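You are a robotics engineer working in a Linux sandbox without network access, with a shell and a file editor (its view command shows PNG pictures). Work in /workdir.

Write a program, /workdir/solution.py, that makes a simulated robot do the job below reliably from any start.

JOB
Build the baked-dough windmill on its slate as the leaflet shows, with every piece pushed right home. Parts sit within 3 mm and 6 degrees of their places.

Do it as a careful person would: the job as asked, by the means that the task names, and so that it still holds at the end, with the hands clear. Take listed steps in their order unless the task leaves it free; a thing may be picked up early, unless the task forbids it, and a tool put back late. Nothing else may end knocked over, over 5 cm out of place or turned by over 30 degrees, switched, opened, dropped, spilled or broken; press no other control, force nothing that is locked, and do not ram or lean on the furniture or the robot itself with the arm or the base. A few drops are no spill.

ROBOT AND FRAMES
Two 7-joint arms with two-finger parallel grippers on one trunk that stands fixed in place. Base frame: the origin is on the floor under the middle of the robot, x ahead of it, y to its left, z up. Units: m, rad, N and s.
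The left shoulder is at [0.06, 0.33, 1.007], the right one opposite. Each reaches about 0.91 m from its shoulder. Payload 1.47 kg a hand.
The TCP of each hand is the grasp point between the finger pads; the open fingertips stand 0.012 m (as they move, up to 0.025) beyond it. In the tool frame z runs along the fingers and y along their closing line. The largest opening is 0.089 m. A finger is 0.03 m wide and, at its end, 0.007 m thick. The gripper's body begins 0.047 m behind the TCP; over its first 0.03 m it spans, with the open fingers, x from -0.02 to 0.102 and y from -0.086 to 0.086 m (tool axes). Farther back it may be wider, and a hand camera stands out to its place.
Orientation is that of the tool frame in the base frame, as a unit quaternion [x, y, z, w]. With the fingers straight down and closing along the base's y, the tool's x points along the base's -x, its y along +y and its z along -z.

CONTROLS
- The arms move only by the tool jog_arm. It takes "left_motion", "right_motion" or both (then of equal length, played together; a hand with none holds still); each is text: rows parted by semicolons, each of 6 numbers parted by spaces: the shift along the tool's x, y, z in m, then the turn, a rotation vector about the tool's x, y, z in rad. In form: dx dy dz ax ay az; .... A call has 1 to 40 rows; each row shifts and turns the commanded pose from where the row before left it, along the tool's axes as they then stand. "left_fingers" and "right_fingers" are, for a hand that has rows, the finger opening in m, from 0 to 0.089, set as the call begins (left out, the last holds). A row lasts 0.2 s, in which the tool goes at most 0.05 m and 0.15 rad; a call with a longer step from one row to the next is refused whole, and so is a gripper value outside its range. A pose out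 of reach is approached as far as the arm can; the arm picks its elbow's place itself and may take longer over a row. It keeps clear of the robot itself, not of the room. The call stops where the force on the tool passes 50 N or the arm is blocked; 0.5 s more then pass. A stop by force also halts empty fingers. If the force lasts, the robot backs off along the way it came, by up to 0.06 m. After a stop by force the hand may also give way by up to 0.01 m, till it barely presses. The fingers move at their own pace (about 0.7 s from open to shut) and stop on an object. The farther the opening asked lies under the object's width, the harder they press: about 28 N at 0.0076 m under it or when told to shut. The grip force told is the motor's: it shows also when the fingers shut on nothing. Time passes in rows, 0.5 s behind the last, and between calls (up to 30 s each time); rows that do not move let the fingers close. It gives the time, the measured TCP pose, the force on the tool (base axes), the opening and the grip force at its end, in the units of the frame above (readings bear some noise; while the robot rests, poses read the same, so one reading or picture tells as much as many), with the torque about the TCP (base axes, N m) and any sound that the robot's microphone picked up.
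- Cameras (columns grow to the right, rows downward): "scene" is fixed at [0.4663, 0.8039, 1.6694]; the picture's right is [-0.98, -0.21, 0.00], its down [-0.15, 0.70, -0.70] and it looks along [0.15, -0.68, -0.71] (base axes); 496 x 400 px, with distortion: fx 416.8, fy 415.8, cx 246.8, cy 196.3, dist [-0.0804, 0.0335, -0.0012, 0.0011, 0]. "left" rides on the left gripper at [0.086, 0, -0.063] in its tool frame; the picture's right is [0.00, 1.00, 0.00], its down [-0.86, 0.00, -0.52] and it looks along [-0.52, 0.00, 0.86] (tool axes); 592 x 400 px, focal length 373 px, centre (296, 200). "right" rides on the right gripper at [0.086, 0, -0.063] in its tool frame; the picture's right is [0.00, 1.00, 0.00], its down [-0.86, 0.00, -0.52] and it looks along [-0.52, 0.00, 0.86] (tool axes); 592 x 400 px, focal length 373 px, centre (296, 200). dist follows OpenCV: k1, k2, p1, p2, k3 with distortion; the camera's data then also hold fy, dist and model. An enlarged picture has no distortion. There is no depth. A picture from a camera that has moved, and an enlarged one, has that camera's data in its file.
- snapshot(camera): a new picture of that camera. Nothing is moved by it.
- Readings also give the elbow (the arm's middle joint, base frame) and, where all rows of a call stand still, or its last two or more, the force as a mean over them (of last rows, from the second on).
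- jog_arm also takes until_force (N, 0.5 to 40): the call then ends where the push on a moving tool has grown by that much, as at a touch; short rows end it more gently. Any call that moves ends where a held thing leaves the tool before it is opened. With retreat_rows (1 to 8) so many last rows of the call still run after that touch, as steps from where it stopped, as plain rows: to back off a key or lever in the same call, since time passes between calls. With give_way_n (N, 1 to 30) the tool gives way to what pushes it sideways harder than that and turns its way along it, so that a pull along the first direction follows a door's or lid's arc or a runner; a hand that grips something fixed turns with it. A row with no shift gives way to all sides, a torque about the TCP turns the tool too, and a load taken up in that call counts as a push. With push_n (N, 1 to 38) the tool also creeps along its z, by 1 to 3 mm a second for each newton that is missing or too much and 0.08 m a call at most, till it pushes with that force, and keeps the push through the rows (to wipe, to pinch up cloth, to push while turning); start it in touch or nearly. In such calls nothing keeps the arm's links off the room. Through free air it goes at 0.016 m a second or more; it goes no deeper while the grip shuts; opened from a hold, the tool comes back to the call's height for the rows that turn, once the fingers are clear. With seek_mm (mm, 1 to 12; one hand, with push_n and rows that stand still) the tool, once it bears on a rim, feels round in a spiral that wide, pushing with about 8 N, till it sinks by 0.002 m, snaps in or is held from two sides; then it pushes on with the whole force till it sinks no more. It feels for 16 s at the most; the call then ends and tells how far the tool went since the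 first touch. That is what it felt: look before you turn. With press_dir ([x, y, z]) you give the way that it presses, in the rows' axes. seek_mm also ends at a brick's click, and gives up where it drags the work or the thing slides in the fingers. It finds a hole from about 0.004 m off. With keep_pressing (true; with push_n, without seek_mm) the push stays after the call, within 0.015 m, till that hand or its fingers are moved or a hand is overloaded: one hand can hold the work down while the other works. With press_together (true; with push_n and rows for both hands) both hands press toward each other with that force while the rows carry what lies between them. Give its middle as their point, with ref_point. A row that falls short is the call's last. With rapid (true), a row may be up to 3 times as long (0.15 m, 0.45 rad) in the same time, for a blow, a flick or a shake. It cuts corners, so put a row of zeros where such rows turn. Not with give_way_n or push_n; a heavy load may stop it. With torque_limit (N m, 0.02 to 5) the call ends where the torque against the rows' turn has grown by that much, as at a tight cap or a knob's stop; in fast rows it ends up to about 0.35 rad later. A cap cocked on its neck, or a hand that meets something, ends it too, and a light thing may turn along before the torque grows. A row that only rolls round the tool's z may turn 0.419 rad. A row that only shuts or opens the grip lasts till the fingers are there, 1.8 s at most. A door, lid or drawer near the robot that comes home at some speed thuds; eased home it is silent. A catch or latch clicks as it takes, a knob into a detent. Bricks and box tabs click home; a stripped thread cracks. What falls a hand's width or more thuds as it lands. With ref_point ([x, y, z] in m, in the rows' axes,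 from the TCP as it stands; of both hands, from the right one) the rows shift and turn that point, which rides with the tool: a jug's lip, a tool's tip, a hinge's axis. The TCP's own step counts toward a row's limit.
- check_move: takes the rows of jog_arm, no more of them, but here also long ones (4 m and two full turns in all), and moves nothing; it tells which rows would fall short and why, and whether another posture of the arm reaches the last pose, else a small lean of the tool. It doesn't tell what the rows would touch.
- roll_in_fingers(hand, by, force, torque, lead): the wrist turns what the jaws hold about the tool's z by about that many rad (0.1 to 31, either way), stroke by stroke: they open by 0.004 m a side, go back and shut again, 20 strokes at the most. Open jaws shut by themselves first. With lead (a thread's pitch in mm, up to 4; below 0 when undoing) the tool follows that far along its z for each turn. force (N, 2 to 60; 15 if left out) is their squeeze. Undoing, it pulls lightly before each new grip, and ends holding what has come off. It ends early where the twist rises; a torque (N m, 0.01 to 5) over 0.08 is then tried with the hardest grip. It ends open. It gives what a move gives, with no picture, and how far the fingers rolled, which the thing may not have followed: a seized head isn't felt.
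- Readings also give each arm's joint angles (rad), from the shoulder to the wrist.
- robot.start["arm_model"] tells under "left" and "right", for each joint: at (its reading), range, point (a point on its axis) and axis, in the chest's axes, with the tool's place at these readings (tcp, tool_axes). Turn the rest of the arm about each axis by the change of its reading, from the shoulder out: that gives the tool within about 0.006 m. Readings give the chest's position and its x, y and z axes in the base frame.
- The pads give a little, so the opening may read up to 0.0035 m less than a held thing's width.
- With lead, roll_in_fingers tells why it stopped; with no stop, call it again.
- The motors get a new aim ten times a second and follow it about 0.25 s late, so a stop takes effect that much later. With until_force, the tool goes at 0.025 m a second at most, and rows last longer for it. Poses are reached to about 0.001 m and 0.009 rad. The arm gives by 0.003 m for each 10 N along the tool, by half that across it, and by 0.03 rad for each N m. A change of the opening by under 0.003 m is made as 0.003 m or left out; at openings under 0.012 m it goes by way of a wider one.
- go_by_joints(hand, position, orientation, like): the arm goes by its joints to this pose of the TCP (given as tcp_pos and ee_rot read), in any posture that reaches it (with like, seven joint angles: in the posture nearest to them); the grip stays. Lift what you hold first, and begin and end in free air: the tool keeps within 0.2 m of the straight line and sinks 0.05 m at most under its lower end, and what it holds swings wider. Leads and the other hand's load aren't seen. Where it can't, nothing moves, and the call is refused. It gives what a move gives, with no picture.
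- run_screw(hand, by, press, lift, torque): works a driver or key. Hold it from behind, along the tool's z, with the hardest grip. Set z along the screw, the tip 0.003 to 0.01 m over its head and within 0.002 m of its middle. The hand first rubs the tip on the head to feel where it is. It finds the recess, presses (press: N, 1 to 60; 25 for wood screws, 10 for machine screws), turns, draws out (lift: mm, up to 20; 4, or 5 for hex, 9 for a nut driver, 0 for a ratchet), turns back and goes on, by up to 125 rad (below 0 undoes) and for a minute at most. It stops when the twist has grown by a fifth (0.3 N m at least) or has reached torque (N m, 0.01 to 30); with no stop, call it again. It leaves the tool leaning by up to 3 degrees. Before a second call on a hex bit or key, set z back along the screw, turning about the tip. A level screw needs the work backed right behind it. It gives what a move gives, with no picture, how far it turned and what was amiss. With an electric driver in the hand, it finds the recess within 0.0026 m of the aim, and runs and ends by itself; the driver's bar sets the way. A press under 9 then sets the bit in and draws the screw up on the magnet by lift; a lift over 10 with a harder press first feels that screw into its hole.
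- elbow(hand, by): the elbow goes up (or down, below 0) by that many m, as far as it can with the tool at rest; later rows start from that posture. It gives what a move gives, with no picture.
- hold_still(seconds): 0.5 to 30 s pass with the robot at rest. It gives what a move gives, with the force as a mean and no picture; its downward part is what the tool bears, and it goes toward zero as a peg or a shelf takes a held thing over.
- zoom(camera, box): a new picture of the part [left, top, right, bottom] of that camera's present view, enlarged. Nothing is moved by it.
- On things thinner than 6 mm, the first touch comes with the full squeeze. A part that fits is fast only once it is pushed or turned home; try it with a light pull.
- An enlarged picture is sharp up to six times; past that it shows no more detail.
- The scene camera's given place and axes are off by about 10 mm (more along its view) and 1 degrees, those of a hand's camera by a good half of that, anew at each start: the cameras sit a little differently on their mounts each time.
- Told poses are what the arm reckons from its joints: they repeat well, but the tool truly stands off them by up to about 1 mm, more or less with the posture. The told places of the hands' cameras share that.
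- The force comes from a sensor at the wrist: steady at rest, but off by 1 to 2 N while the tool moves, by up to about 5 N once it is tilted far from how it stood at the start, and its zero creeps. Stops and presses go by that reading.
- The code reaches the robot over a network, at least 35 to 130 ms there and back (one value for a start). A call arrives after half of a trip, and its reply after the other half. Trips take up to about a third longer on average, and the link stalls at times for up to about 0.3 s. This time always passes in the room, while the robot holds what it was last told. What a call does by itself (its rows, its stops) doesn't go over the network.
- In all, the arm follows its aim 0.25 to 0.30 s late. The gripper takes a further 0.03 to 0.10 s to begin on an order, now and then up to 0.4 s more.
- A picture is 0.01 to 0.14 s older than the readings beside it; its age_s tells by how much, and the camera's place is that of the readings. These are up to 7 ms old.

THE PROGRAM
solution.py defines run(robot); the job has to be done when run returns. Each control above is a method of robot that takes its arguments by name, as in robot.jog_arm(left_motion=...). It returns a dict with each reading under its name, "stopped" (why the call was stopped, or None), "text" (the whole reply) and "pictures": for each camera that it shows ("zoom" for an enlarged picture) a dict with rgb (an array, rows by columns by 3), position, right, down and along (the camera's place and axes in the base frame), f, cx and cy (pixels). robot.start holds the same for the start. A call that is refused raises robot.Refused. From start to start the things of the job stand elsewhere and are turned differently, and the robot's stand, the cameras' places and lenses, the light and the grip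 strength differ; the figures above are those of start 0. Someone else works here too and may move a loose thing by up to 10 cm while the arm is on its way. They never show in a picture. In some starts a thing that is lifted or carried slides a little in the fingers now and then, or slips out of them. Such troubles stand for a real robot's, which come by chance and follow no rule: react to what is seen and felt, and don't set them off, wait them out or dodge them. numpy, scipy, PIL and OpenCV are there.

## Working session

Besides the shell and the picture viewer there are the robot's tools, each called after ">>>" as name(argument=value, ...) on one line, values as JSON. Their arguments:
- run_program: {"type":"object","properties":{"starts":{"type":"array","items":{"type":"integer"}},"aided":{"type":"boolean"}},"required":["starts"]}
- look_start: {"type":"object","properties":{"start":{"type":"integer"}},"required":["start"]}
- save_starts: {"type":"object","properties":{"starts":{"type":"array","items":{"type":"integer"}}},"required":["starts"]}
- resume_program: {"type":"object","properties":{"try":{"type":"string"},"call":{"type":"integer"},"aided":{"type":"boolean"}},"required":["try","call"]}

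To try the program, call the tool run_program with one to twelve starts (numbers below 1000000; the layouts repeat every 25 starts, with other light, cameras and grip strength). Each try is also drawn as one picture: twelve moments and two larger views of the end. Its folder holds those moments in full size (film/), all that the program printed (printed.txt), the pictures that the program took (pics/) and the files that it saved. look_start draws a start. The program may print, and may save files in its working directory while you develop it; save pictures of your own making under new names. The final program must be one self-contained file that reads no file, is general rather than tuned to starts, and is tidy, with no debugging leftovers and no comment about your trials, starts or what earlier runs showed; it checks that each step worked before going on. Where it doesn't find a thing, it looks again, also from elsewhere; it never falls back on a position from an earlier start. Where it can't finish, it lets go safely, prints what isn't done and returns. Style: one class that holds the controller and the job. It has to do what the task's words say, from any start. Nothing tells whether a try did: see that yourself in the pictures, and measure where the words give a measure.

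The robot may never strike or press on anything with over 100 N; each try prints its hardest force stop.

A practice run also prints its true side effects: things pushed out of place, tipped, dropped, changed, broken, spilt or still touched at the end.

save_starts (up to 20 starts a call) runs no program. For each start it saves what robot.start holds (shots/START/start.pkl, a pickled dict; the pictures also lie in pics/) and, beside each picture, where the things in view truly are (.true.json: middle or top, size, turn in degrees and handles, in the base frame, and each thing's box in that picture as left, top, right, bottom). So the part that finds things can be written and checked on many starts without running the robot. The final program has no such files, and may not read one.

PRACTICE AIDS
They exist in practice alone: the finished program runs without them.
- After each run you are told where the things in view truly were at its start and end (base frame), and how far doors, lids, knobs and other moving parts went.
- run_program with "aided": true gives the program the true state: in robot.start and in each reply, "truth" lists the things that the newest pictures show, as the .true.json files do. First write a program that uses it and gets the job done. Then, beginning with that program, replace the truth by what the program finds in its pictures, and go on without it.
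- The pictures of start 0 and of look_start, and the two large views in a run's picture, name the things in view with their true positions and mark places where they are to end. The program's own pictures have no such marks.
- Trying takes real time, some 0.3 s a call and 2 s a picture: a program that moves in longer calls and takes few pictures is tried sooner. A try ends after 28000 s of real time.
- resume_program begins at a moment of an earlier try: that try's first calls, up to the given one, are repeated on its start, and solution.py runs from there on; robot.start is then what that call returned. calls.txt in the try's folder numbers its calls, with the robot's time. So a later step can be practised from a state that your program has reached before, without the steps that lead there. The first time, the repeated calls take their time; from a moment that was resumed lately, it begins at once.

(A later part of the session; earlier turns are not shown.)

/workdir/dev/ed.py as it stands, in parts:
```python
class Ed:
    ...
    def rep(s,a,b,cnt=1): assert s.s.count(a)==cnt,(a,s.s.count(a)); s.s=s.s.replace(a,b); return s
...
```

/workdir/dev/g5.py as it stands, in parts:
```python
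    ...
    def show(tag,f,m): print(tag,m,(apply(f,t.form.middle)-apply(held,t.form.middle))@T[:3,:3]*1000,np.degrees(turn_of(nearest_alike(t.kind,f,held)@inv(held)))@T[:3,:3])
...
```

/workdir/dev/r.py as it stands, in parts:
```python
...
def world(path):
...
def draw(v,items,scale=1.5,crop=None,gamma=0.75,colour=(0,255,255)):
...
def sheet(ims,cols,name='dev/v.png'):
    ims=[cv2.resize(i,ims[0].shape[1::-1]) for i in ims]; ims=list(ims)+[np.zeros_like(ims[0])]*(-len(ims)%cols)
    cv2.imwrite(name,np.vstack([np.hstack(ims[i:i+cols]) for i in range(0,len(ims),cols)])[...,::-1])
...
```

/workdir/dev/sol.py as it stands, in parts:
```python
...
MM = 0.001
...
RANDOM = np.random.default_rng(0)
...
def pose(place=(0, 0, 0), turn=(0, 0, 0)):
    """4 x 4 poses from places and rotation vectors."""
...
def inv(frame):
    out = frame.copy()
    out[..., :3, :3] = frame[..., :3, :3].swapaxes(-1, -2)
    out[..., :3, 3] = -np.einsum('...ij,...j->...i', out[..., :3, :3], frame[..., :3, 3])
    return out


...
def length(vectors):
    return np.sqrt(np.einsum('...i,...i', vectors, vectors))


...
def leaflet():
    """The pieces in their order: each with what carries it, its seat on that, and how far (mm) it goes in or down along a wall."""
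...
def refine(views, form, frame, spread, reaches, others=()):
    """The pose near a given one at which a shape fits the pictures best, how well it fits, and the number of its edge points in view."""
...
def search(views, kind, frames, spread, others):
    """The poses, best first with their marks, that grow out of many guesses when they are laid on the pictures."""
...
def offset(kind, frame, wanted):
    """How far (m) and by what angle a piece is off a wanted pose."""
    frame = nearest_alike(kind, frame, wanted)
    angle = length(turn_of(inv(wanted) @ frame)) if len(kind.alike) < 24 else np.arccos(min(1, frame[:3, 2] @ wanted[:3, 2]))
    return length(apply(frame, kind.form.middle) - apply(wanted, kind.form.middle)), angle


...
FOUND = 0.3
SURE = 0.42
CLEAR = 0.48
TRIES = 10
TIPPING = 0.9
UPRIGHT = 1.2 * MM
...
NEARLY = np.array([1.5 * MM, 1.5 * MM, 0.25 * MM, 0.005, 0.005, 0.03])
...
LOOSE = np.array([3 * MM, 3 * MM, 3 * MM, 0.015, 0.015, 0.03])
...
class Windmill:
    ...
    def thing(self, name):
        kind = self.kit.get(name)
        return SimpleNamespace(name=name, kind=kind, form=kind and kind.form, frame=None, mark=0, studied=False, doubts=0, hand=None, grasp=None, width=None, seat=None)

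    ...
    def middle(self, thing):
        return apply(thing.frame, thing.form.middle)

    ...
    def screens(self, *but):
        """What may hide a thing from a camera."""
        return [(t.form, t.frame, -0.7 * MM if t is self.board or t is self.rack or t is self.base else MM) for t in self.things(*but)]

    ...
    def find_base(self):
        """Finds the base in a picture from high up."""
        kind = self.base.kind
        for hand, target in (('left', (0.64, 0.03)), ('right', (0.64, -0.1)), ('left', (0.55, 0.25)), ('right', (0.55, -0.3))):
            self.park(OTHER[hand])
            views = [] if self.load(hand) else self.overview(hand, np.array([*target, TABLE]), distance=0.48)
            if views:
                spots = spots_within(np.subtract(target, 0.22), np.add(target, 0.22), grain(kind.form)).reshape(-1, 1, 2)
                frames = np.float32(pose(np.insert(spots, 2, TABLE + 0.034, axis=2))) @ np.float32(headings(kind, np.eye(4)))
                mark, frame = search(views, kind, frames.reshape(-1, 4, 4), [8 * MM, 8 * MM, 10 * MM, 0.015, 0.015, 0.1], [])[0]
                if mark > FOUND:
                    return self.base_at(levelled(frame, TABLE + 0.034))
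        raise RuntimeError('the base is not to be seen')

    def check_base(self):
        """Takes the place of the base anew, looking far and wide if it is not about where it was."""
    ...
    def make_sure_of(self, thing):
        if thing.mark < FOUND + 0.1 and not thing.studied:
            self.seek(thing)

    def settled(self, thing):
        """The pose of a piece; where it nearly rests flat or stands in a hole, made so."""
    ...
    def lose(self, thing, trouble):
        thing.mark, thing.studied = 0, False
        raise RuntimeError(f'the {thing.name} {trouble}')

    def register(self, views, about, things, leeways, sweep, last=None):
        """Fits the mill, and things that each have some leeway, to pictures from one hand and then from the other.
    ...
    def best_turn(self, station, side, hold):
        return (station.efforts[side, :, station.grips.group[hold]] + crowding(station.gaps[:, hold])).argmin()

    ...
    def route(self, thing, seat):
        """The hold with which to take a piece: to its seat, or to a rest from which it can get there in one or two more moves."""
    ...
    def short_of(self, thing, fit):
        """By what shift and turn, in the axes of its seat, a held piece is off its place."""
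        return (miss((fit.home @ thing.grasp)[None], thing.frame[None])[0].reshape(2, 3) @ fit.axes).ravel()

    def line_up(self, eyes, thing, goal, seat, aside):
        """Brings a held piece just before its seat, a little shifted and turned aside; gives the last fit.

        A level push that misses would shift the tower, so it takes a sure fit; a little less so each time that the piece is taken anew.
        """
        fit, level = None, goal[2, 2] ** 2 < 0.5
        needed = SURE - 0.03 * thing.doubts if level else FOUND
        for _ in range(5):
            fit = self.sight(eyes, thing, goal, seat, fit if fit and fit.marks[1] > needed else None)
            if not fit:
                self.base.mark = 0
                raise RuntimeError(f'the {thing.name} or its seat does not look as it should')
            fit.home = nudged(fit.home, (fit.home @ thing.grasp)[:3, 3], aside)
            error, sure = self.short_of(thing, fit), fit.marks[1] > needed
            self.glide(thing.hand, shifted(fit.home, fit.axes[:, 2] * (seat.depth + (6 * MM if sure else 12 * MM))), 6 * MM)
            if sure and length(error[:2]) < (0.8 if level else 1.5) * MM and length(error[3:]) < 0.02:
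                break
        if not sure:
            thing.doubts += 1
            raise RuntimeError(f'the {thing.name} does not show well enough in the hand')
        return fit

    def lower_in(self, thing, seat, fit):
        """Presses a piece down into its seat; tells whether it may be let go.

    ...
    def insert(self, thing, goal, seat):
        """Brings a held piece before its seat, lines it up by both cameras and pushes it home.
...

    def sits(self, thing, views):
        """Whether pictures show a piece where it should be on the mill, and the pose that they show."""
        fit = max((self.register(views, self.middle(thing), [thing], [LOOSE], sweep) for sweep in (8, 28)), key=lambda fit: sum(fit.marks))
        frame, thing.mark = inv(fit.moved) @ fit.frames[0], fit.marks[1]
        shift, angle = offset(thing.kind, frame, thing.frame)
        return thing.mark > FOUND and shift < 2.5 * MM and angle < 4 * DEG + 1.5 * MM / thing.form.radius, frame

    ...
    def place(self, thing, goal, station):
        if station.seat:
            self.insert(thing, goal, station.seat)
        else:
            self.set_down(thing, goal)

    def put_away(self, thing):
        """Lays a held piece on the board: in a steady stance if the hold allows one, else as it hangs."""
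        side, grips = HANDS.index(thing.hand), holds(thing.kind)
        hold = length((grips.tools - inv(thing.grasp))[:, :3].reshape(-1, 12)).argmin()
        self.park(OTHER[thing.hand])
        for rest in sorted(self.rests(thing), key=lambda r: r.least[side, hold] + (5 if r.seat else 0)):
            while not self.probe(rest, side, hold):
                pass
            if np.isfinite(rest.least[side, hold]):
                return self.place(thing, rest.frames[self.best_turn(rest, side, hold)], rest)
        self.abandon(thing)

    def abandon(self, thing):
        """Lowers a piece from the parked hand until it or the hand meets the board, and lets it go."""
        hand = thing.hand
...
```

```bash
cd /workdir && awk '$1>=185 && $1<=290' runs/030_start243/log.txt | cut -c1-190 | grep -v "reg2/28\|reg4/28" | head -60; sed -n 1,135p src/f_plan.py
```

```text
 185   475s     spot doorstep 0.31 moved [0.8 0.1]  [0.0s]
 187   480s     free  [520.4 535.5 776.3] F [-0.7, -0.5, 0.0] M [0.05, -0.1, -0.03]
 190   485s   picked None o 0.0343 F 6.9 [0.4s]
 192   497s    watch ['left', 'right'] [-0.1  1.  -0.2] [0.4s]
 194   497s     reg2/8 mill 0.40 [-7.1  1.2  2.8][ 0.1 -0.4  0.2] | doorstep 0.38 [ 0.9 -0.1 -7.8][0.1 0.  0.1] 
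 194   497s     reg2/8 mill 0.65 [-0.2  0.1 -0.2][-0.1  0.  -0. ] | doorstep 0.39 [ 0.5  0.4 -0.6][-0.   0.1 -0.2] 
 194   497s     reg2/8 mill 0.58 [-1.1 -0.   0.1][-0.1 -0.5  0.2] | doorstep 0.45 [ 0.1  0.3 -0.1][0.1 0.1 0.1] 
 194   497s    short [ 1.7 -5.  70.1] [17.8 -4.5  5.8] [6.5 3.9] home [684.5  70.7 773.5] [1.9s]
 195   501s    TEXT ['left hand out of reach, approached as far as the arm can: row 3 (row 3: the arm is stretched; short by 0.006 m and 0.105 rad)']
 197   501s     reg2/t mill 0.64 [-0.4  0.  -0.1][-0.1  0.   0. ] | doorstep 0.39 [ 0.6  0.4 -0.7][-0.   0.1 -0.2] 
 197   501s    short [ 1.3 -2.6 63. ] [ 7.8 -2.1  2.4] [6.4 3.9] home [684.2  70.6 773.4] [0.2s]
 198   502s    TEXT ['left hand out of reach, approached as far as the arm can: row 1 (row 1: the arm is stretched; short by 0.005 m and 0.07 rad)']
 200   502s     reg2/t mill 0.64 [-0.1  0.4  0.2][-0.1  0.   0.1] | doorstep 0.41 [ 0.2  0.4 -0.2][-0.   0.1 -0.1] 
 200   502s    short [ 0.4 -3.9 62.9] [ 7.7 -2.   2.5] [6.4 4.1] home [685.   70.9 774.1] [0.2s]
 201   503s    TEXT ['left hand out of reach, approached as far as the arm can: row 1 (row 1: the arm is stretched; short by 0.005 m and 0.07 rad)']
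 203   503s     reg2/t mill 0.62 [-0.6 -1.3  1.7][-0.1  0.1  0.1] | doorstep 0.40 [ 0.2  0.4 -0.3][ 0.   0.1 -0.2] 
 203   503s    short [-0.8 -5.  60.9] [ 7.6 -1.5  2. ] [6.2 4. ] home [684.5  69.3 775.5] [0.2s]
 204   505s    TEXT ['left hand out of reach, approached as far as the arm can: row 1 (row 1: the arm is stretched; short by 0.005 m and 0.07 rad)']
 206   505s     reg2/t mill 0.63 [-0.4  0.2  0.1][-0.1  0.   0.1] | doorstep 0.36 [ 0.6  0.4 -0.6][ 0.   0.1 -0.2] 
 206   505s    short [-0.  -4.6 61.8] [ 7.4 -1.8  2.2] [6.3 3.6] home [684.2  70.8 773.7] [0.2s]
 207   506s    TEXT ['left hand out of reach, approached as far as the arm can: row 1 (row 1: the arm is stretched; short by 0.004 m and 0.07 rad)']
 208   511s    free  [669.5  74.3 829.6] F [-0.6, -0.3, -0.3] M [0.02, -0.1, 0.0]
 208   511s    TEXT ['left hand out of reach, approached as far as the arm can: row 24 (row 24: the arm is stretched; short by 0.003 m and 0.017 rad)']
 209   514s    TEXT ['left hand out of reach, approached as far as the arm can: row 11 (row 11: the arm is stretched; short by 0.004 m and 0.0 rad)']
 211   514s     reg2/8 mill 0.62 [-1.1  0.1 -0.5][-0.1 -0.1  0.1] | doorstep 0.34 [  8.7  -1.  -10.3][-0.  -0.  -0.1] 
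 211   514s     reg2/8 mill 0.43 [-1.4 -0.3  3.4][ 0.  -0.4  0.4] | doorstep 0.39 [ 4.7 -0.7 -5.6][-0.  -0.2 -0.1] 
 211   514s     reg2/8 mill 0.43 [-1.6 -0.4  3.4][ 0.1 -0.4  0.4] | doorstep 0.41 [ 4.7 -0.8 -5.6][-0.  -0.2 -0.1] 
 211   514s    short [-3.1 -1.8 63.5] [ 5.1 -1.8  1. ] [6.2 3.4] home [672.9  71.  766.4] [1.7s]
 212   517s    TEXT ['left hand out of reach, approached as far as the arm can: row 1 (row 1: the arm is stretched; short by 0.004 m and 0.052 rad)']
 214   517s     reg2/t mill 0.64 [-0.6 -0.   0.1][-0.1 -0.1  0.1] | doorstep 0.27 [  8.6  -1.  -10.1][-0. -0. -0.] 
 214   517s    short NONE
 214   517s   !! insert the doorstep or its seat does not look as it should
 214   517s   check_base
 215   520s    TEXT ['left hand out of reach, approached as far as the arm can: row 4 (row 4: the arm is stretched; short by 0.02 m and 0.0 rad)']
 220   536s   base 0.87 [710.4  70.  774. ] -0.0  [1.5s]
 220   536s   put_away doorstep
 225   555s     STOP  [499.5 161.  789.5] F [-0.6, -0.4, 0.2] M [0.02, -0.13, -0.01]
 225   555s     let go doorstep [-0.6, -0.4, 0.2] by force [499.4 161.6 762.8]
 227   558s   route doorstep right final 2.52 w 36 z src [0.22, -0.13, -0.97] dst [0.26, 0.0, -0.97] [0.1s]
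 230   571s     spot doorstep 0.32 moved [1.3 2.6]  [0.0s]
 232   576s     free  [487.6 170.3 789.7] F [-0.8, 0.9, 0.2] M [-0.13, -0.09, 0.0]
 236   582s   picked None o 0.0297 F 2.9 [0.3s]
 238   594s    watch ['right', 'left'] [ 0.1 -1.  -0.2] [0.5s]
 240   594s     reg2/8 mill 0.63 [-0.1  0.4  0. ][-0.1  0.1  0. ] | doorstep 0.34 [ 3.1 -1.  -7.2][0.  0.  0.6] 
 240   594s     reg2/8 mill 0.64 [-0.1  0.4  0.1][-0.1  0.1 -0. ] | doorstep 0.42 [-0.2 -1.1  0.1][ 0.1 -0.2 -0.2] 
 240   594s     reg2/8 mill 0.64 [-0.   0.4  0.3][-0.1  0.1 -0. ] | doorstep 0.38 [-4.  -0.7  5.3][-0.  -0.  -0.2] 
 240   594s    short [ 0.3  0.9 77.2] [ 0.1 -0.2 -0.1] [6.3 3.5] home [684.4  69.6 766.5] [1.9s]
 242   599s    STOP stopped in row 4 (right hand): the held thing left the tool; the commanded pose is now the measured one [667.8  69.5 847. ] F [-2.0, 1.0, 1.7] M [-0.09, -0.11, -0.01]
 242   599s   !! insert the doorstep slipped out
 242   599s   let go None [-2.0, 1.0, 1.7] by force None
 244   603s   seek doorstep
 253   632s    hunt doorstep 0.31 [669.5  69.3 784.8]  [0.3s]
 253   632s    hunt doorstep 0.7 [671.4  74.8 783.5]  [0.2s]
 253   632s    hunt doorstep 0.64 [671.4  74.6 783.5]  [0.4s]
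 253   632s   route doorstep left REST 2.15 w 36 z src [0.0, -0.01, -1.0] dst [-0.0, 0.0, -1.0] [2.0s]
 256   646s     spot doorstep 0.71 moved [0.2 0.5]  [0.0s]
 258   652s     free  [660.9  70.1 805.7] F [-0.4, 0.1, -0.1] M [-0.04, -0.07, 0.0]
 261   656s   picked None o 0.0343 F 6.7 [0.1s]
 264   667s    STOP  [509.4 156.  783.9] F [-0.7, -0.1, 0.3] M [-0.01, -0.13, 0.01]
 264   667s    let go doorstep [-0.7, -0.1, 0.3] by force [499.5 161.7 761.6]


# ---------------------------------------------------------------- grasps and paths

SPHERE = directions(500)
PLAY = 9
BACK_OFF = at_mm(0, 0, -70)


def holds(kind):
    """The ways to hold a piece: tool poses in its frame, the widths between the pads, costs for each hand, and groups that point alike."""
    if kind.holds is None:
        rows, heads, spans = [], [], []
        for grip, angle in product(kind.grips, range(0, 360, 15)):
            low, high = grip.corners.min(axis=0), grip.corners.max(axis=0)
            closing, width = np.eye(3)[grip.axis], (high - low)[grip.axis]
            forward_axis = apply(spin(closing, angle), np.roll(closing, 1))
            frame = grip.turn @ framed((low + high) / 2, np.cross(closing, forward_axis), closing, forward_axis)
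            both = [frame @ pose(-Z * 0.018) @ spin(Z, turn) for turn in (0, 180)]
            fresh = []
            for flip, head in enumerate(both):
                if not any(np.abs(kind.alike @ head - known).max(axis=(1, 2)).min() < 1e-5 and span == width for known, span in zip(heads, spans)):
                    fresh.append((len(heads), flip))
                    heads.append(head)
                    spans.append(width)
            lines = [[0] if c else np.linspace(a, b, int((b - a) / MM) + 1) for a, b, c in zip(low, high, closing)]
            face = apply(inv(frame) @ grip.turn, np.stack(np.meshgrid(*lines), axis=-1).reshape(-1, 3))[:, ::2]
            x, y, z = apply(inv(frame), kind.form.cloud).T
            middle = apply(inv(frame), kind.form.middle)[::2]
            for side in np.array([0, -4, 4, -8, 8, -11, 11, -15, 15]) * MM if fresh else ():
                under = face[np.abs(face[:, 0] - side) < 13 * MM]
                if len(under) < 8:
                    continue
                wider = (np.abs(x - side) < 16.5 * MM) & (np.abs(np.abs(y) - width / 2 - 11 * MM) < 10 * MM)
                deepest = min(z[wider].min(initial=1) - 1.3 * MM, z[np.abs(x - side) < 28 * MM].min() + 50 * MM,
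                              under[:, 1].min() + np.clip(np.ptp(under[:, 1]) - 1.2 * MM, 7.5 * MM, 24 * MM))
                for end in deepest - np.array([0, 1.5, 3, 4.5, 6.5, 9, 12, 15]) * MM:
                    patch = under[under[:, 1] < end - MM]
                    if len(patch) >= 6 and end - patch[:, 1].min() > 4.9 * MM:
                        cost = (grip.cost + 0.6 * np.log(max(1, 14 * MM / (end - patch[:, 1].min()))) + 0.4 * np.log(max(1, 6 * MM / length(patch.std(axis=0))))
                                + abs(patch[:, 0].mean() - side) / 0.04 + length(patch.mean(axis=0) - middle) / 0.12)
                        rows += [(number, side * (1 - 2 * flip), end - tip(width), width, cost) for number, flip in fresh]
        group, side, depth, widths, costs = np.array(rows).T
        group, heads = group.astype(int), np.array(heads)
        tools = heads[group] @ pose(np.column_stack([side, 0 * side, depth + 0.018]))
        _, first, group = np.unique(group, return_index=True, return_inverse=True)
        kind.holds = SimpleNamespace(tools=tools, widths=widths, costs=np.tile(costs, (2, 1)), makeshift=costs >= LAST_RESORT, group=group,
                                     heads=tools[first], spans=widths[first])
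    return kind.holds


def openings(width):
    """The openings (mm) between which the fingers go on a thing of some width."""
    narrow = round(width / MM)
    return min(89, narrow + PLAY), narrow


def nearness(form, frame, cloud, within=0.03):
    """The least gap between a shape at a pose and a cloud of points."""
    points = apply(inv(frame), cloud)
    points = points[np.all((points > form.corners.min(axis=0) - within) & (points < form.corners.max(axis=0) + within), axis=1)]
    return min(gap_to(body, points).min(initial=within) for body in form.solids)


def effort(arm, tools, spare=0.0):
    """How awkward tool poses are for an arm; endless where it cannot reach them."""
    angles, room = posture(arm, tools)
    costs = (np.clip(1 - room / 0.03, 0, 1) + 2 * np.maximum(np.abs(angles[:, 6]) - 2.3, 0) + 0.05 * np.abs(angles[:, 6])
             + 0.2 * np.abs(angles[:, 4]) + np.maximum(0.6 - angles[:, 5], 0) + 2 * np.maximum(angles[:, 3] - 2.4, 0))
    inboard = tools[:, 1, 3] * np.sign(arm.shoulder[1]) < -0.22
    return np.where(at_ease(arm, angles, tools, spare) & (room > 0.006) & (np.abs(angles[:, 6]) < 2.8) & ~inboard, costs, np.inf)


def straight(start, end, stride=0.035):
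    """The poses of a straight move, one for each row."""
    turn = turn_of(inv(start) @ end)
    count = max(1, int(np.ceil(max(length((end - start)[:3, 3]) / stride, length(turn) / 0.12))))
    shares = np.arange(1, count + 1)[:, None] / count
    return pose(shares * (end - start)[:3, 3]) @ start @ pose(turn=shares * turn)


def swing(arm, start, end):
    """The poses on the way that the joints take evenly, kept from sagging."""
    (first, last), _ = posture(arm, np.array([start, end]))
    count = int(np.abs(last - first).max() / 0.1) + 2
    path = forward(arm, first + np.linspace(0, 1, count)[1:, None] * (last - first))[0]
    path[:, 2, 3] = np.maximum(path[:, 2, 3], min(start[2, 3], end[2, 3]))
    path[-1] = end
    return np.vstack([straight(a, b, 0.045) for a, b in zip([start, *path], path)])


def postures_along(arm, angles, path):
    """The postures that an arm takes on a path, or None where it would not keep up."""
    rows = []
    for goal in path:
        angles = follow(arm, follow(arm, angles, goal[None]), goal[None])
        rows.append(angles[0])
    return np.array(rows) if at_ease(arm, np.array(rows), path)[len(rows) // 8:].all() else None


def limbs(arm, angles):
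    """Points along the arm from the shoulder to the fingers, for rows of joint angles."""
    tools, points, _ = forward(arm, angles)
    joints = np.concatenate([points[:, [1, 3, 5]], apply(tools, [(0, 0, -0.22), (0, 0, -0.04), (0.07, 0, -0.07)])], axis=1)
    return np.concatenate([joints[:, :-1] + share * np.diff(joints, axis=1) for share in (0.25, 0.5, 0.75, 1)], axis=1)


def crowding(gaps):
    """What it costs to work with so little room."""
    return np.where(gaps > MM, 2 * np.clip(1 - (gaps - MM) / (7 * MM), 0, 1) ** 2, np.inf)


def least_between(one, other):
    """What a hold that serves at two stations costs at the least."""
    return min(99, (one.grips.costs + one.least + other.least).min())


def viewpoints(target, ways, distance):
    """Tool poses whose camera looks at a target along each of some ways, rolled all round."""
    right = unit(np.cross(ways, X + 2 * Z))
    cameras = np.array([framed(target - distance * w, r, np.cross(w, r), w) for w, r in zip(ways, right)])
    return cameras[:, None] @ spin(Z, np.arange(0, 360, 15)) @ inv(CAMERA)


def slanting(heading, degrees):
    """For each direction of view, the cost of being off one that leans from straight down toward a heading."""
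    return 4 * np.arccos(SPHERE @ apply(spin(Z, heading) @ spin(Y, -degrees), -Z))


def nearest_alike(kind, frame, wanted):
    """Of the poses in which a piece looks the same, the one that is turned most like a wanted one."""
    frames = frame @ kind.alike
    return frames[np.einsum('nij,ij->n', frames[:, :3, :3], wanted[:3, :3]).argmax()]
```

```bash
cd /workdir && python - <<'E'
import glob,re,collections
S=collections.defaultdict(list); H=collections.defaultdict(list)
for f in sorted(glob.glob('runs/029*/log.txt')+glob.glob('runs/030*/log.txt')):
    L=open(f).read().split('\n'); tag=f.split('/')[1][9:]; last=None
    for i,l in enumerate(L):
        m=re.search(r' spot (.*?) (\d\.\d+) moved',l)
        if m: S[m[1]].append((float(m[2]),tag))
        m=re.search(r'short .*\[ ?(\d\.\d?) +(\d\.\d?)[^\]]*\] home',l)
        if m: last=float(m[2])
        m=re.search(r'VERIFIED (.*?)  local',l)
        if m: H[m[1]].append((last,tag))
for k,v in S.items():
    v.sort(); h=sorted(H.get(k,[(0,0)])); print(f'{k:16s} spot n{len(v)} med {v[len(v)//2][0]}',' '.join(f'{a}@{b}' for a,b in v[:5] if a<.5),' | held med',h[len(h)//2][0],' '.join(f'{a}@{b}' for a,b in h[:4] if a<5))
E
```

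```text
two-window wall  spot n28 med 0.69   | held med 6.5 
door wall        spot n20 med 0.67   | held med 6.5 
one-window wall  spot n40 med 0.66   | held med 6.6 
flour sack       spot n47 med 0.57 0.14@217 0.36@203 0.38@204 0.39@200 0.41@243  | held med 7.4 
doorstep         spot n37 med 0.69 0.31@243 0.32@243 0.45@208  | held med 6.8 4.8@238
wheat sheaf      spot n20 med 0.0 0.0@200 0.0@203 0.0@204 0.0@205 0.0@210  | held med 5.5 4.7@238 4.9@239
picket fence     spot n43 med 0.6   | held med 5.5 4.9@210
gallery deck     spot n23 med 0.74 0.33@210  | held med 6.6 
large storey     spot n20 med 0.69   | held med 6.4 
medium storey    spot n23 med 0.65   | held med 6.5 
small storey     spot n20 med 0.67   | held med 6.4 
roof             spot n75 med 0.76 0.45@231  | held med 6.9 
finial           spot n20 med 0.69 0.42@208 0.47@201  | held med 7.3 
axle             spot n24 med 0.75   | held med 7.3 
dark sail        spot n22 med 0.72   | held med 5.0 4.6@238 4.7@208 4.8@205 4.8@210
light sail       spot n22 med 0.7   | held med 5.1 3.8@236 4.4@203 4.4@208 4.6@204
hub cap          spot n23 med 0.67   | held med 4.7 3.4@234 3.8@204 4.0@227 4.1@201
base             spot n4 med 0.76   | held med 0 0@0
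```

```bash
cd /workdir && grep -n "doorstep" runs/030_start243/log.txt | head -12 | cut -c1-170; export OMP_NUM_THREADS=1; ls runs/030_start243/*spot.pkl | sed -n 7,8p; cat dev/g2.py
```

```text
22:  39   104s  hunt doorstep 0.65 [520.3 530.7 745.9]  [0.7s]
117: 181   451s  ==== MOUNT doorstep real 749
118: 181   451s   route doorstep left final 1.93 w 36 z src [0.01, 0.3, -0.95] dst [-0.0, 0.0, -1.0] [0.4s]
119: 185   475s     spot doorstep 0.31 moved [0.8 0.1]  [0.0s]
123: 194   497s     reg2/8 mill 0.40 [-7.1  1.2  2.8][ 0.1 -0.4  0.2] | doorstep 0.38 [ 0.9 -0.1 -7.8][0.1 0.  0.1] 
124: 194   497s     reg2/28 mill 0.39 [-6.2  1.5  4.2][ 0.1 -0.4  0.4] | doorstep 0.38 [ 1.7 -0.1 -8.7][0.  0.  0.2] 
125: 194   497s     reg2/8 mill 0.65 [-0.2  0.1 -0.2][-0.1  0.  -0. ] | doorstep 0.39 [ 0.5  0.4 -0.6][-0.   0.1 -0.2] 
126: 194   497s     reg2/28 mill 0.65 [-0.3  0.1 -0.1][-0.1 -0.  -0. ] | doorstep 0.37 [ 0.6  0.3 -0.7][ 0.   0.1 -0. ] 
127: 194   497s     reg2/8 mill 0.58 [-1.1 -0.   0.1][-0.1 -0.5  0.2] | doorstep 0.45 [ 0.1  0.3 -0.1][0.1 0.1 0.1] 
128: 194   497s     reg2/28 mill 0.41 [-1.7  1.3  3.1][-0.1 -0.3 -0. ] | doorstep 0.43 [ 0.5  0.3 -0.6][ 0.  -0.1 -0.1] 
131: 197   501s     reg2/t mill 0.64 [-0.4  0.  -0.1][-0.1  0.   0. ] | doorstep 0.39 [ 0.6  0.4 -0.7][-0.   0.1 -0.2] 
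134: 200   502s     reg2/t mill 0.64 [-0.1  0.4  0.2][-0.1  0.   0.1] | doorstep 0.41 [ 0.2  0.4 -0.2][-0.   0.1 -0.1] 
runs/030_start243/s0185_spot.pkl
runs/030_start243/s0230_spot.pkl
# overlay of spot states: prior pose and local refine
from r import *
ims=[]
for p in [a for a in sys.argv[1:] if a[0]!='-']:
    w,V,s=world(p); th=w.all[s['i']]; others=w.screens(th)
    st=w.settled(th); st=th.frame if st is None else st
    f,m,n=refine(V,th.form,st,np.array([2*MM,2*MM,.25*MM,.003,.003,.03]),(8,5,3,2),others)
    print(p,th.name,'local',round(m,2),n,'col',round(colouring(V,th.form,f,others),2),np.array(offset(th.kind,f,th.frame))*[1000,57.3])
    ims.append(draw(V[0],[(th.form,f,V[0].screens+others)] if '-r' not in sys.argv else [],1.0))
sheet(ims,3)
```

```bash
cd /workdir && export OMP_NUM_THREADS=1 && cat > dev/g9.py <<'E'
from r import *
ims=[]
for p in sys.argv[1:]:
    w,V,s=world(p); th=w.all[s['i']]; others=w.screens(th)
    f,m,n=refine(V,th.form,w.settled(th),NEARLY,(7,5,3,2),others); print(m,n)
    ims+=[draw(V[0],[(th.form,f,V[0].screens+others)],3,crop=(420,360))]
sheet(ims,2)
E
python dev/g9.py runs/030_start243/s0185_spot.pkl runs/030_start243/s0230_spot.pkl
```

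```text
0.3106417198701854 80
0.32450777512196144 80
```

View /workdir/dev/v.png

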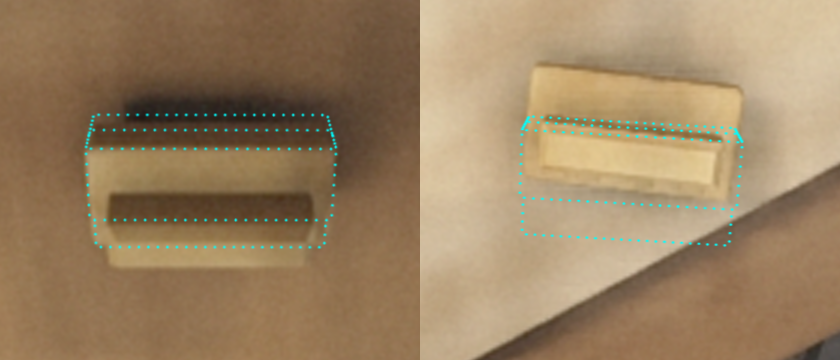

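```bash
cd /workdir && export OMP_NUM_THREADS=1 && python - <<'E'
import sys; sys.path.insert(0,'dev')
from ed import Ed
with Ed('src/g_main.py') as e:
    e.rep("if thing.mark < FOUND + 0.1 and not thing.studied:","if thing.mark < SURE and not thing.studied:")
    e.rep("""        if mark > FOUND:
            thing.frame = frame
        elif count > 30 and (mark < FOUND / 2 or not thing.studied):
            self.lose(thing, 'does not show where it was')
""","""        if count > 30 and mark < (FOUND / 2 if thing.studied else SURE):
            self.lose(thing, 'does not show where it was')
        if mark > FOUND:
            thing.frame = frame
""")
    e.rep("""        A level push that misses would shift the tower, so it takes a sure fit; a little less so each time that the piece is taken anew.
        \"\"\"
        fit, level = None, goal[2, 2] ** 2 < 0.5
        needed = SURE - 0.03 * thing.doubts if level else FOUND
""","""        A push that misses would twist the piece or shift the tower, so it takes a sure fit; a little less so with each new hold.
        \"\"\"
        fit, level, needed = None, goal[2, 2] ** 2 < 0.5, SURE - 0.03 * thing.doubts
""")
    e.rep("""            raise RuntimeError(f'the {thing.name} does not show well enough in the hand')
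        return fit
""","""            raise RuntimeError(f'the {thing.name} does not show well enough in the hand')
        if length(self.short_of(thing, fit)[3:]) > 0.06:
            raise RuntimeError(f'the hand cannot turn the {thing.name} to its seat')
        return fit
""")
    e.rep("""    def sits(self, thing, views):
        \"\"\"Whether pictures show a piece where it should be on the mill, and the pose that they show.\"\"\"
        fit = max((self.register(views, self.middle(thing), [thing], [LOOSE], sweep) for sweep in (8, 28)), key=lambda fit: sum(fit.marks))
        frame, thing.mark = inv(fit.moved) @ fit.frames[0], fit.marks[1]
""","""    def home_or_cocked(self, fit, thing):
        \"\"\"The fitted pose of a piece in its seat, unless one in which it is stuck on its way in suits the pictures markedly better.\"\"\"
        form, others = thing.form, [(shape, fit.moved @ frame, margin) for shape, frame, margin in self.screens(thing)]
        tilt = min(0.25, 8 * MM / form.radius)
        moves = RANDOM.normal(size=(8000, 6)) * [2 * MM, 2 * MM, 4 * MM, tilt, tilt, tilt / 3]
        guesses = fit.moved @ thing.frame @ pose(form.middle + 6 * MM * Z + moves[:, :3], moves[:, 3:]) @ pose(-form.middle)
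        frames = [fit.frames[0], *(frame for _, frame in search(fit.views, thing.kind, guesses, [2 * MM] * 3 + [tilt / 2] * 3, others))]
        home, *marks = (refine(fit.views, form, frame, NEARLY / 3, (2, 1.5), others)[1] for frame in frames)
        return frames[np.argmax([home + 0.09, *marks])]

    def sits(self, thing, views):
        \"\"\"Whether pictures show a piece where it should be on the mill, and the pose that they show.\"\"\"
        fit = max((self.register(views, self.middle(thing), [thing], [LOOSE], sweep) for sweep in (8, 28)), key=lambda fit: sum(fit.marks))
        thing.mark = fit.marks[1]
        frame = inv(fit.moved) @ (fit.frames[0] if thing.mark > PLAIN else self.home_or_cocked(fit, thing))
""")
    e.rep("CLEAR = 0.48\n","CLEAR = 0.48\nPLAIN = 0.56\n")
    e.rep("""                return self.place(thing, rest.frames[self.best_turn(rest, side, hold)], rest)
        self.abandon(thing)
""","""                self.place(thing, rest.frames[self.best_turn(rest, side, hold)], rest)
                thing.mark = thing.mark if rest.seat else 0
                return
        self.abandon(thing)
""")
E
./build.sh; grep -n "^def shape" dev/sol.py
cat > dev/v2.py <<'E'
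from r import *
import re
def states(d):
    for l in open(d+'/log.txt'):
        if 'VERIFIED' in l: yield f'{d}/s{int(l.split()[0]):04d}_reg.pkl'
for d in sys.argv[1:]:
    out=[]
    for p in (states(d) if not d.endswith('pkl') else [d]):
        try: w,V,s=world(p)
        except Exception as e: continue
        th=w.all[s['i'][0]]; t0=time.time()
        if not d.endswith('pkl'):
            l=[l for l in open(d+'/log.txt') if l.split() and l.split()[0]==str(int(p[-12:-8])) and 'reg' in l]
            if max(float(re.search(r'\| \D+ (\d\.\d\d)',x)[1]) for x in l)>0.58: continue
        good,f=w.sits(th,V); o=offset(th.kind,f,th.frame)
        out.append(f'{th.name[:9]} {th.mark:.2f}'+('' if good else f' BAD {o[0]*1e3:.1f} {np.degrees(o[1]):.0f} {time.time()-t0:.0f}s'))
        if d.endswith('pkl'):
            seat=SimpleNamespace(parent=w.base,place=leaflet()[6][2],depth=52*MM); th.frame=f
            sheet([draw(v,[(th.form,f,v.screens+w.screens(th))],1.5,crop=(420,360)) for v in V[::2]],2)
            pl=w.route(th,seat); print(pl and (pl.hand,pl.cost,pl.target.seat is seat,pl.rise,(pl.start@pl.tool)[:3,2],(pl.goal@pl.tool)[:3,2]))
    print(d[-14:],' | '.join(out),flush=True)
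E
python dev/v2.py runs/030_start236/s0218_reg.pkl; (python dev/v2.py runs/030_start* > /tmp/a.txt 2>&1) & python dev/v2.py runs/029_start* > /tmp/b.txt 2>&1; wait; cat /tmp/a.txt /tmp/b.txt
```

```text
150:def shape(solids, holes=(), lines=(), spacing=2.0):
('left', np.float64(1.52160750372357), False, array([0. , 0. , 0.1]), array([ 0.2, -0. , -1. ]), array([ 0. ,  0.5, -0.9]))
/s0218_reg.pkl doorstep 0.42 BAD 6.7 43 1s
s/030_start227 wheat she 0.58 | picket fe 0.51 | picket fe 0.57
s/030_start231 
s/030_start234 picket fe 0.57 | hub cap 0.55
s/030_start236 doorstep 0.42 BAD 1.9 29 1s
s/030_start237 hub cap 0.55
s/030_start238 picket fe 0.57 | dark sail 0.58 | hub cap 0.52
s/030_start239 light sai 0.55 | hub cap 0.57
s/030_start240 hub cap 0.58
s/030_start241 light sai 0.58 | hub cap 0.56
s/030_start243 two-windo 0.58
s/029_start200 
s/029_start201 picket fe 0.58 | picket fe 0.58 | dark sail 0.57 | hub cap 0.56
s/029_start203 picket fe 0.58 | light sai 0.57 | hub cap 0.54
s/029_start204 picket fe 0.54 | picket fe 0.57 | medium st 0.57 | dark sail 0.53 | light sai 0.50 | hub cap 0.42
s/029_start205 hub cap 0.57
s/029_start207 wheat she 0.58
s/029_start208 picket fe 0.57 | light sai 0.56 | hub cap 0.46
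s/029_start210 picket fe 0.56 | hub cap 0.51
s/029_start212 picket fe 0.58 | hub cap 0.52
s/029_start217 dark sail 0.58 | hub cap 0.53
```

View /workdir/dev/v.png

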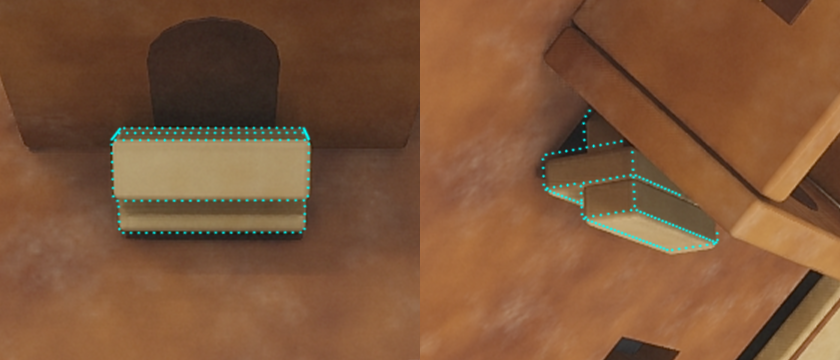

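```bash
cd /workdir && python - <<'E'
import sys; sys.path.insert(0,'dev')
from ed import Ed
with Ed('src/g_main.py') as e:
    e.rep("""        form, others = thing.form, [(shape, fit.moved @ frame, margin) for shape, frame, margin in self.screens(thing)]
        tilt = min(0.25, 8 * MM / form.radius)
""","""        form, tilt = thing.form, 8 * MM / thing.form.radius
        others = [(other, fit.moved @ frame, margin) for other, frame, margin in self.screens(thing)]
""")
E
./build.sh; python - <<'E'
import re,ast
s=open('/workdir/dev/sol.py').read()
t=ast.parse(s)
names=[n.name for n in ast.walk(t) if isinstance(n,ast.FunctionDef)]+[x.id for n in t.body if isinstance(n,ast.Assign) for tg in n.targets for x in ast.walk(tg) if isinstance(x,ast.Name)]+[a.asname or a.name for n in t.body if isinstance(n,(ast.Import,ast.ImportFrom)) for a in n.names]
print('unused',[n for n in names if len(re.findall(r'\b'+n+r'\b',s))<2])
L=s.split('\n'); print(len(L),'lines; >140:',sum(len(l)>140 for l in L),'>150:',sum(len(l)>150 for l in L),'>160',sum(len(l)>160 for l in L))
for i,l in enumerate(L):
    if len(l)>150: print(i+1,len(l),l[:90])
print([l for l in L if '#' in l and not l.strip().startswith('# ---')])
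print([l.strip() for l in L if 'print(' in l or 'open(' in l])
E
python -m pyflakes dev/sol.py 2>&1 | head
```

```text
unused ['run', '__init__']
2093 lines; >140: 46 >150: 10 >160 4
175 168                            colours=np.array(colours), corners=corners, feet=corners[Convex
590 154     marks = looked_up(view, evidence(view, shadow_of(view, []), max(2, reach / 10)), layer
782 167         frame, mark, _ = refine(nearest, form, pose(frame[:3, 3], turn_of(frame)), np.mini
902 160                         cost = (grip.cost + 0.6 * np.log(max(1, 14 * MM / (end - patch[:, 
1055 168         return SimpleNamespace(name=name, kind=kind, form=kind and kind.form, frame=None, 
1171 153                     yield np.vstack([straight(ends[0], vias[0][first]), [vias[0][first]], 
1282 154         spread = np.concatenate([[8 * MM] * 3, [0.015] * 3, [10 * MM, 10 * MM, 2 * MM, 0.0
1408 158                 tipped = search(views, kind, nudged(frame[None], apply(frame, kind.form.mi
1490 169                 sights = [sighting(view, t.form, back @ frame, screens + [(u.form, back @ 
1733 152             fits += [refine(fit.views, kind.form, guess, [2 * MM] * 3 + [0.04] * 3, (12 * 
['# Every piece is drawn as it is mounted: z points away from its seat, y to the back of the mill.', '# Brightness, redness and yellowness (logarithms) against the dough of the base, with their spreads.']
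["print(f'Trying again: {trouble}.')", 'print(f\'Stopped: {trouble}. Not mounted: {", ".join(name for name, *_ in leaflet()[len(self.built) - 1:])}.\')', "print(f'The hands could not be put away: {trouble}.')"]
python3.13: No module named pyflakes
```

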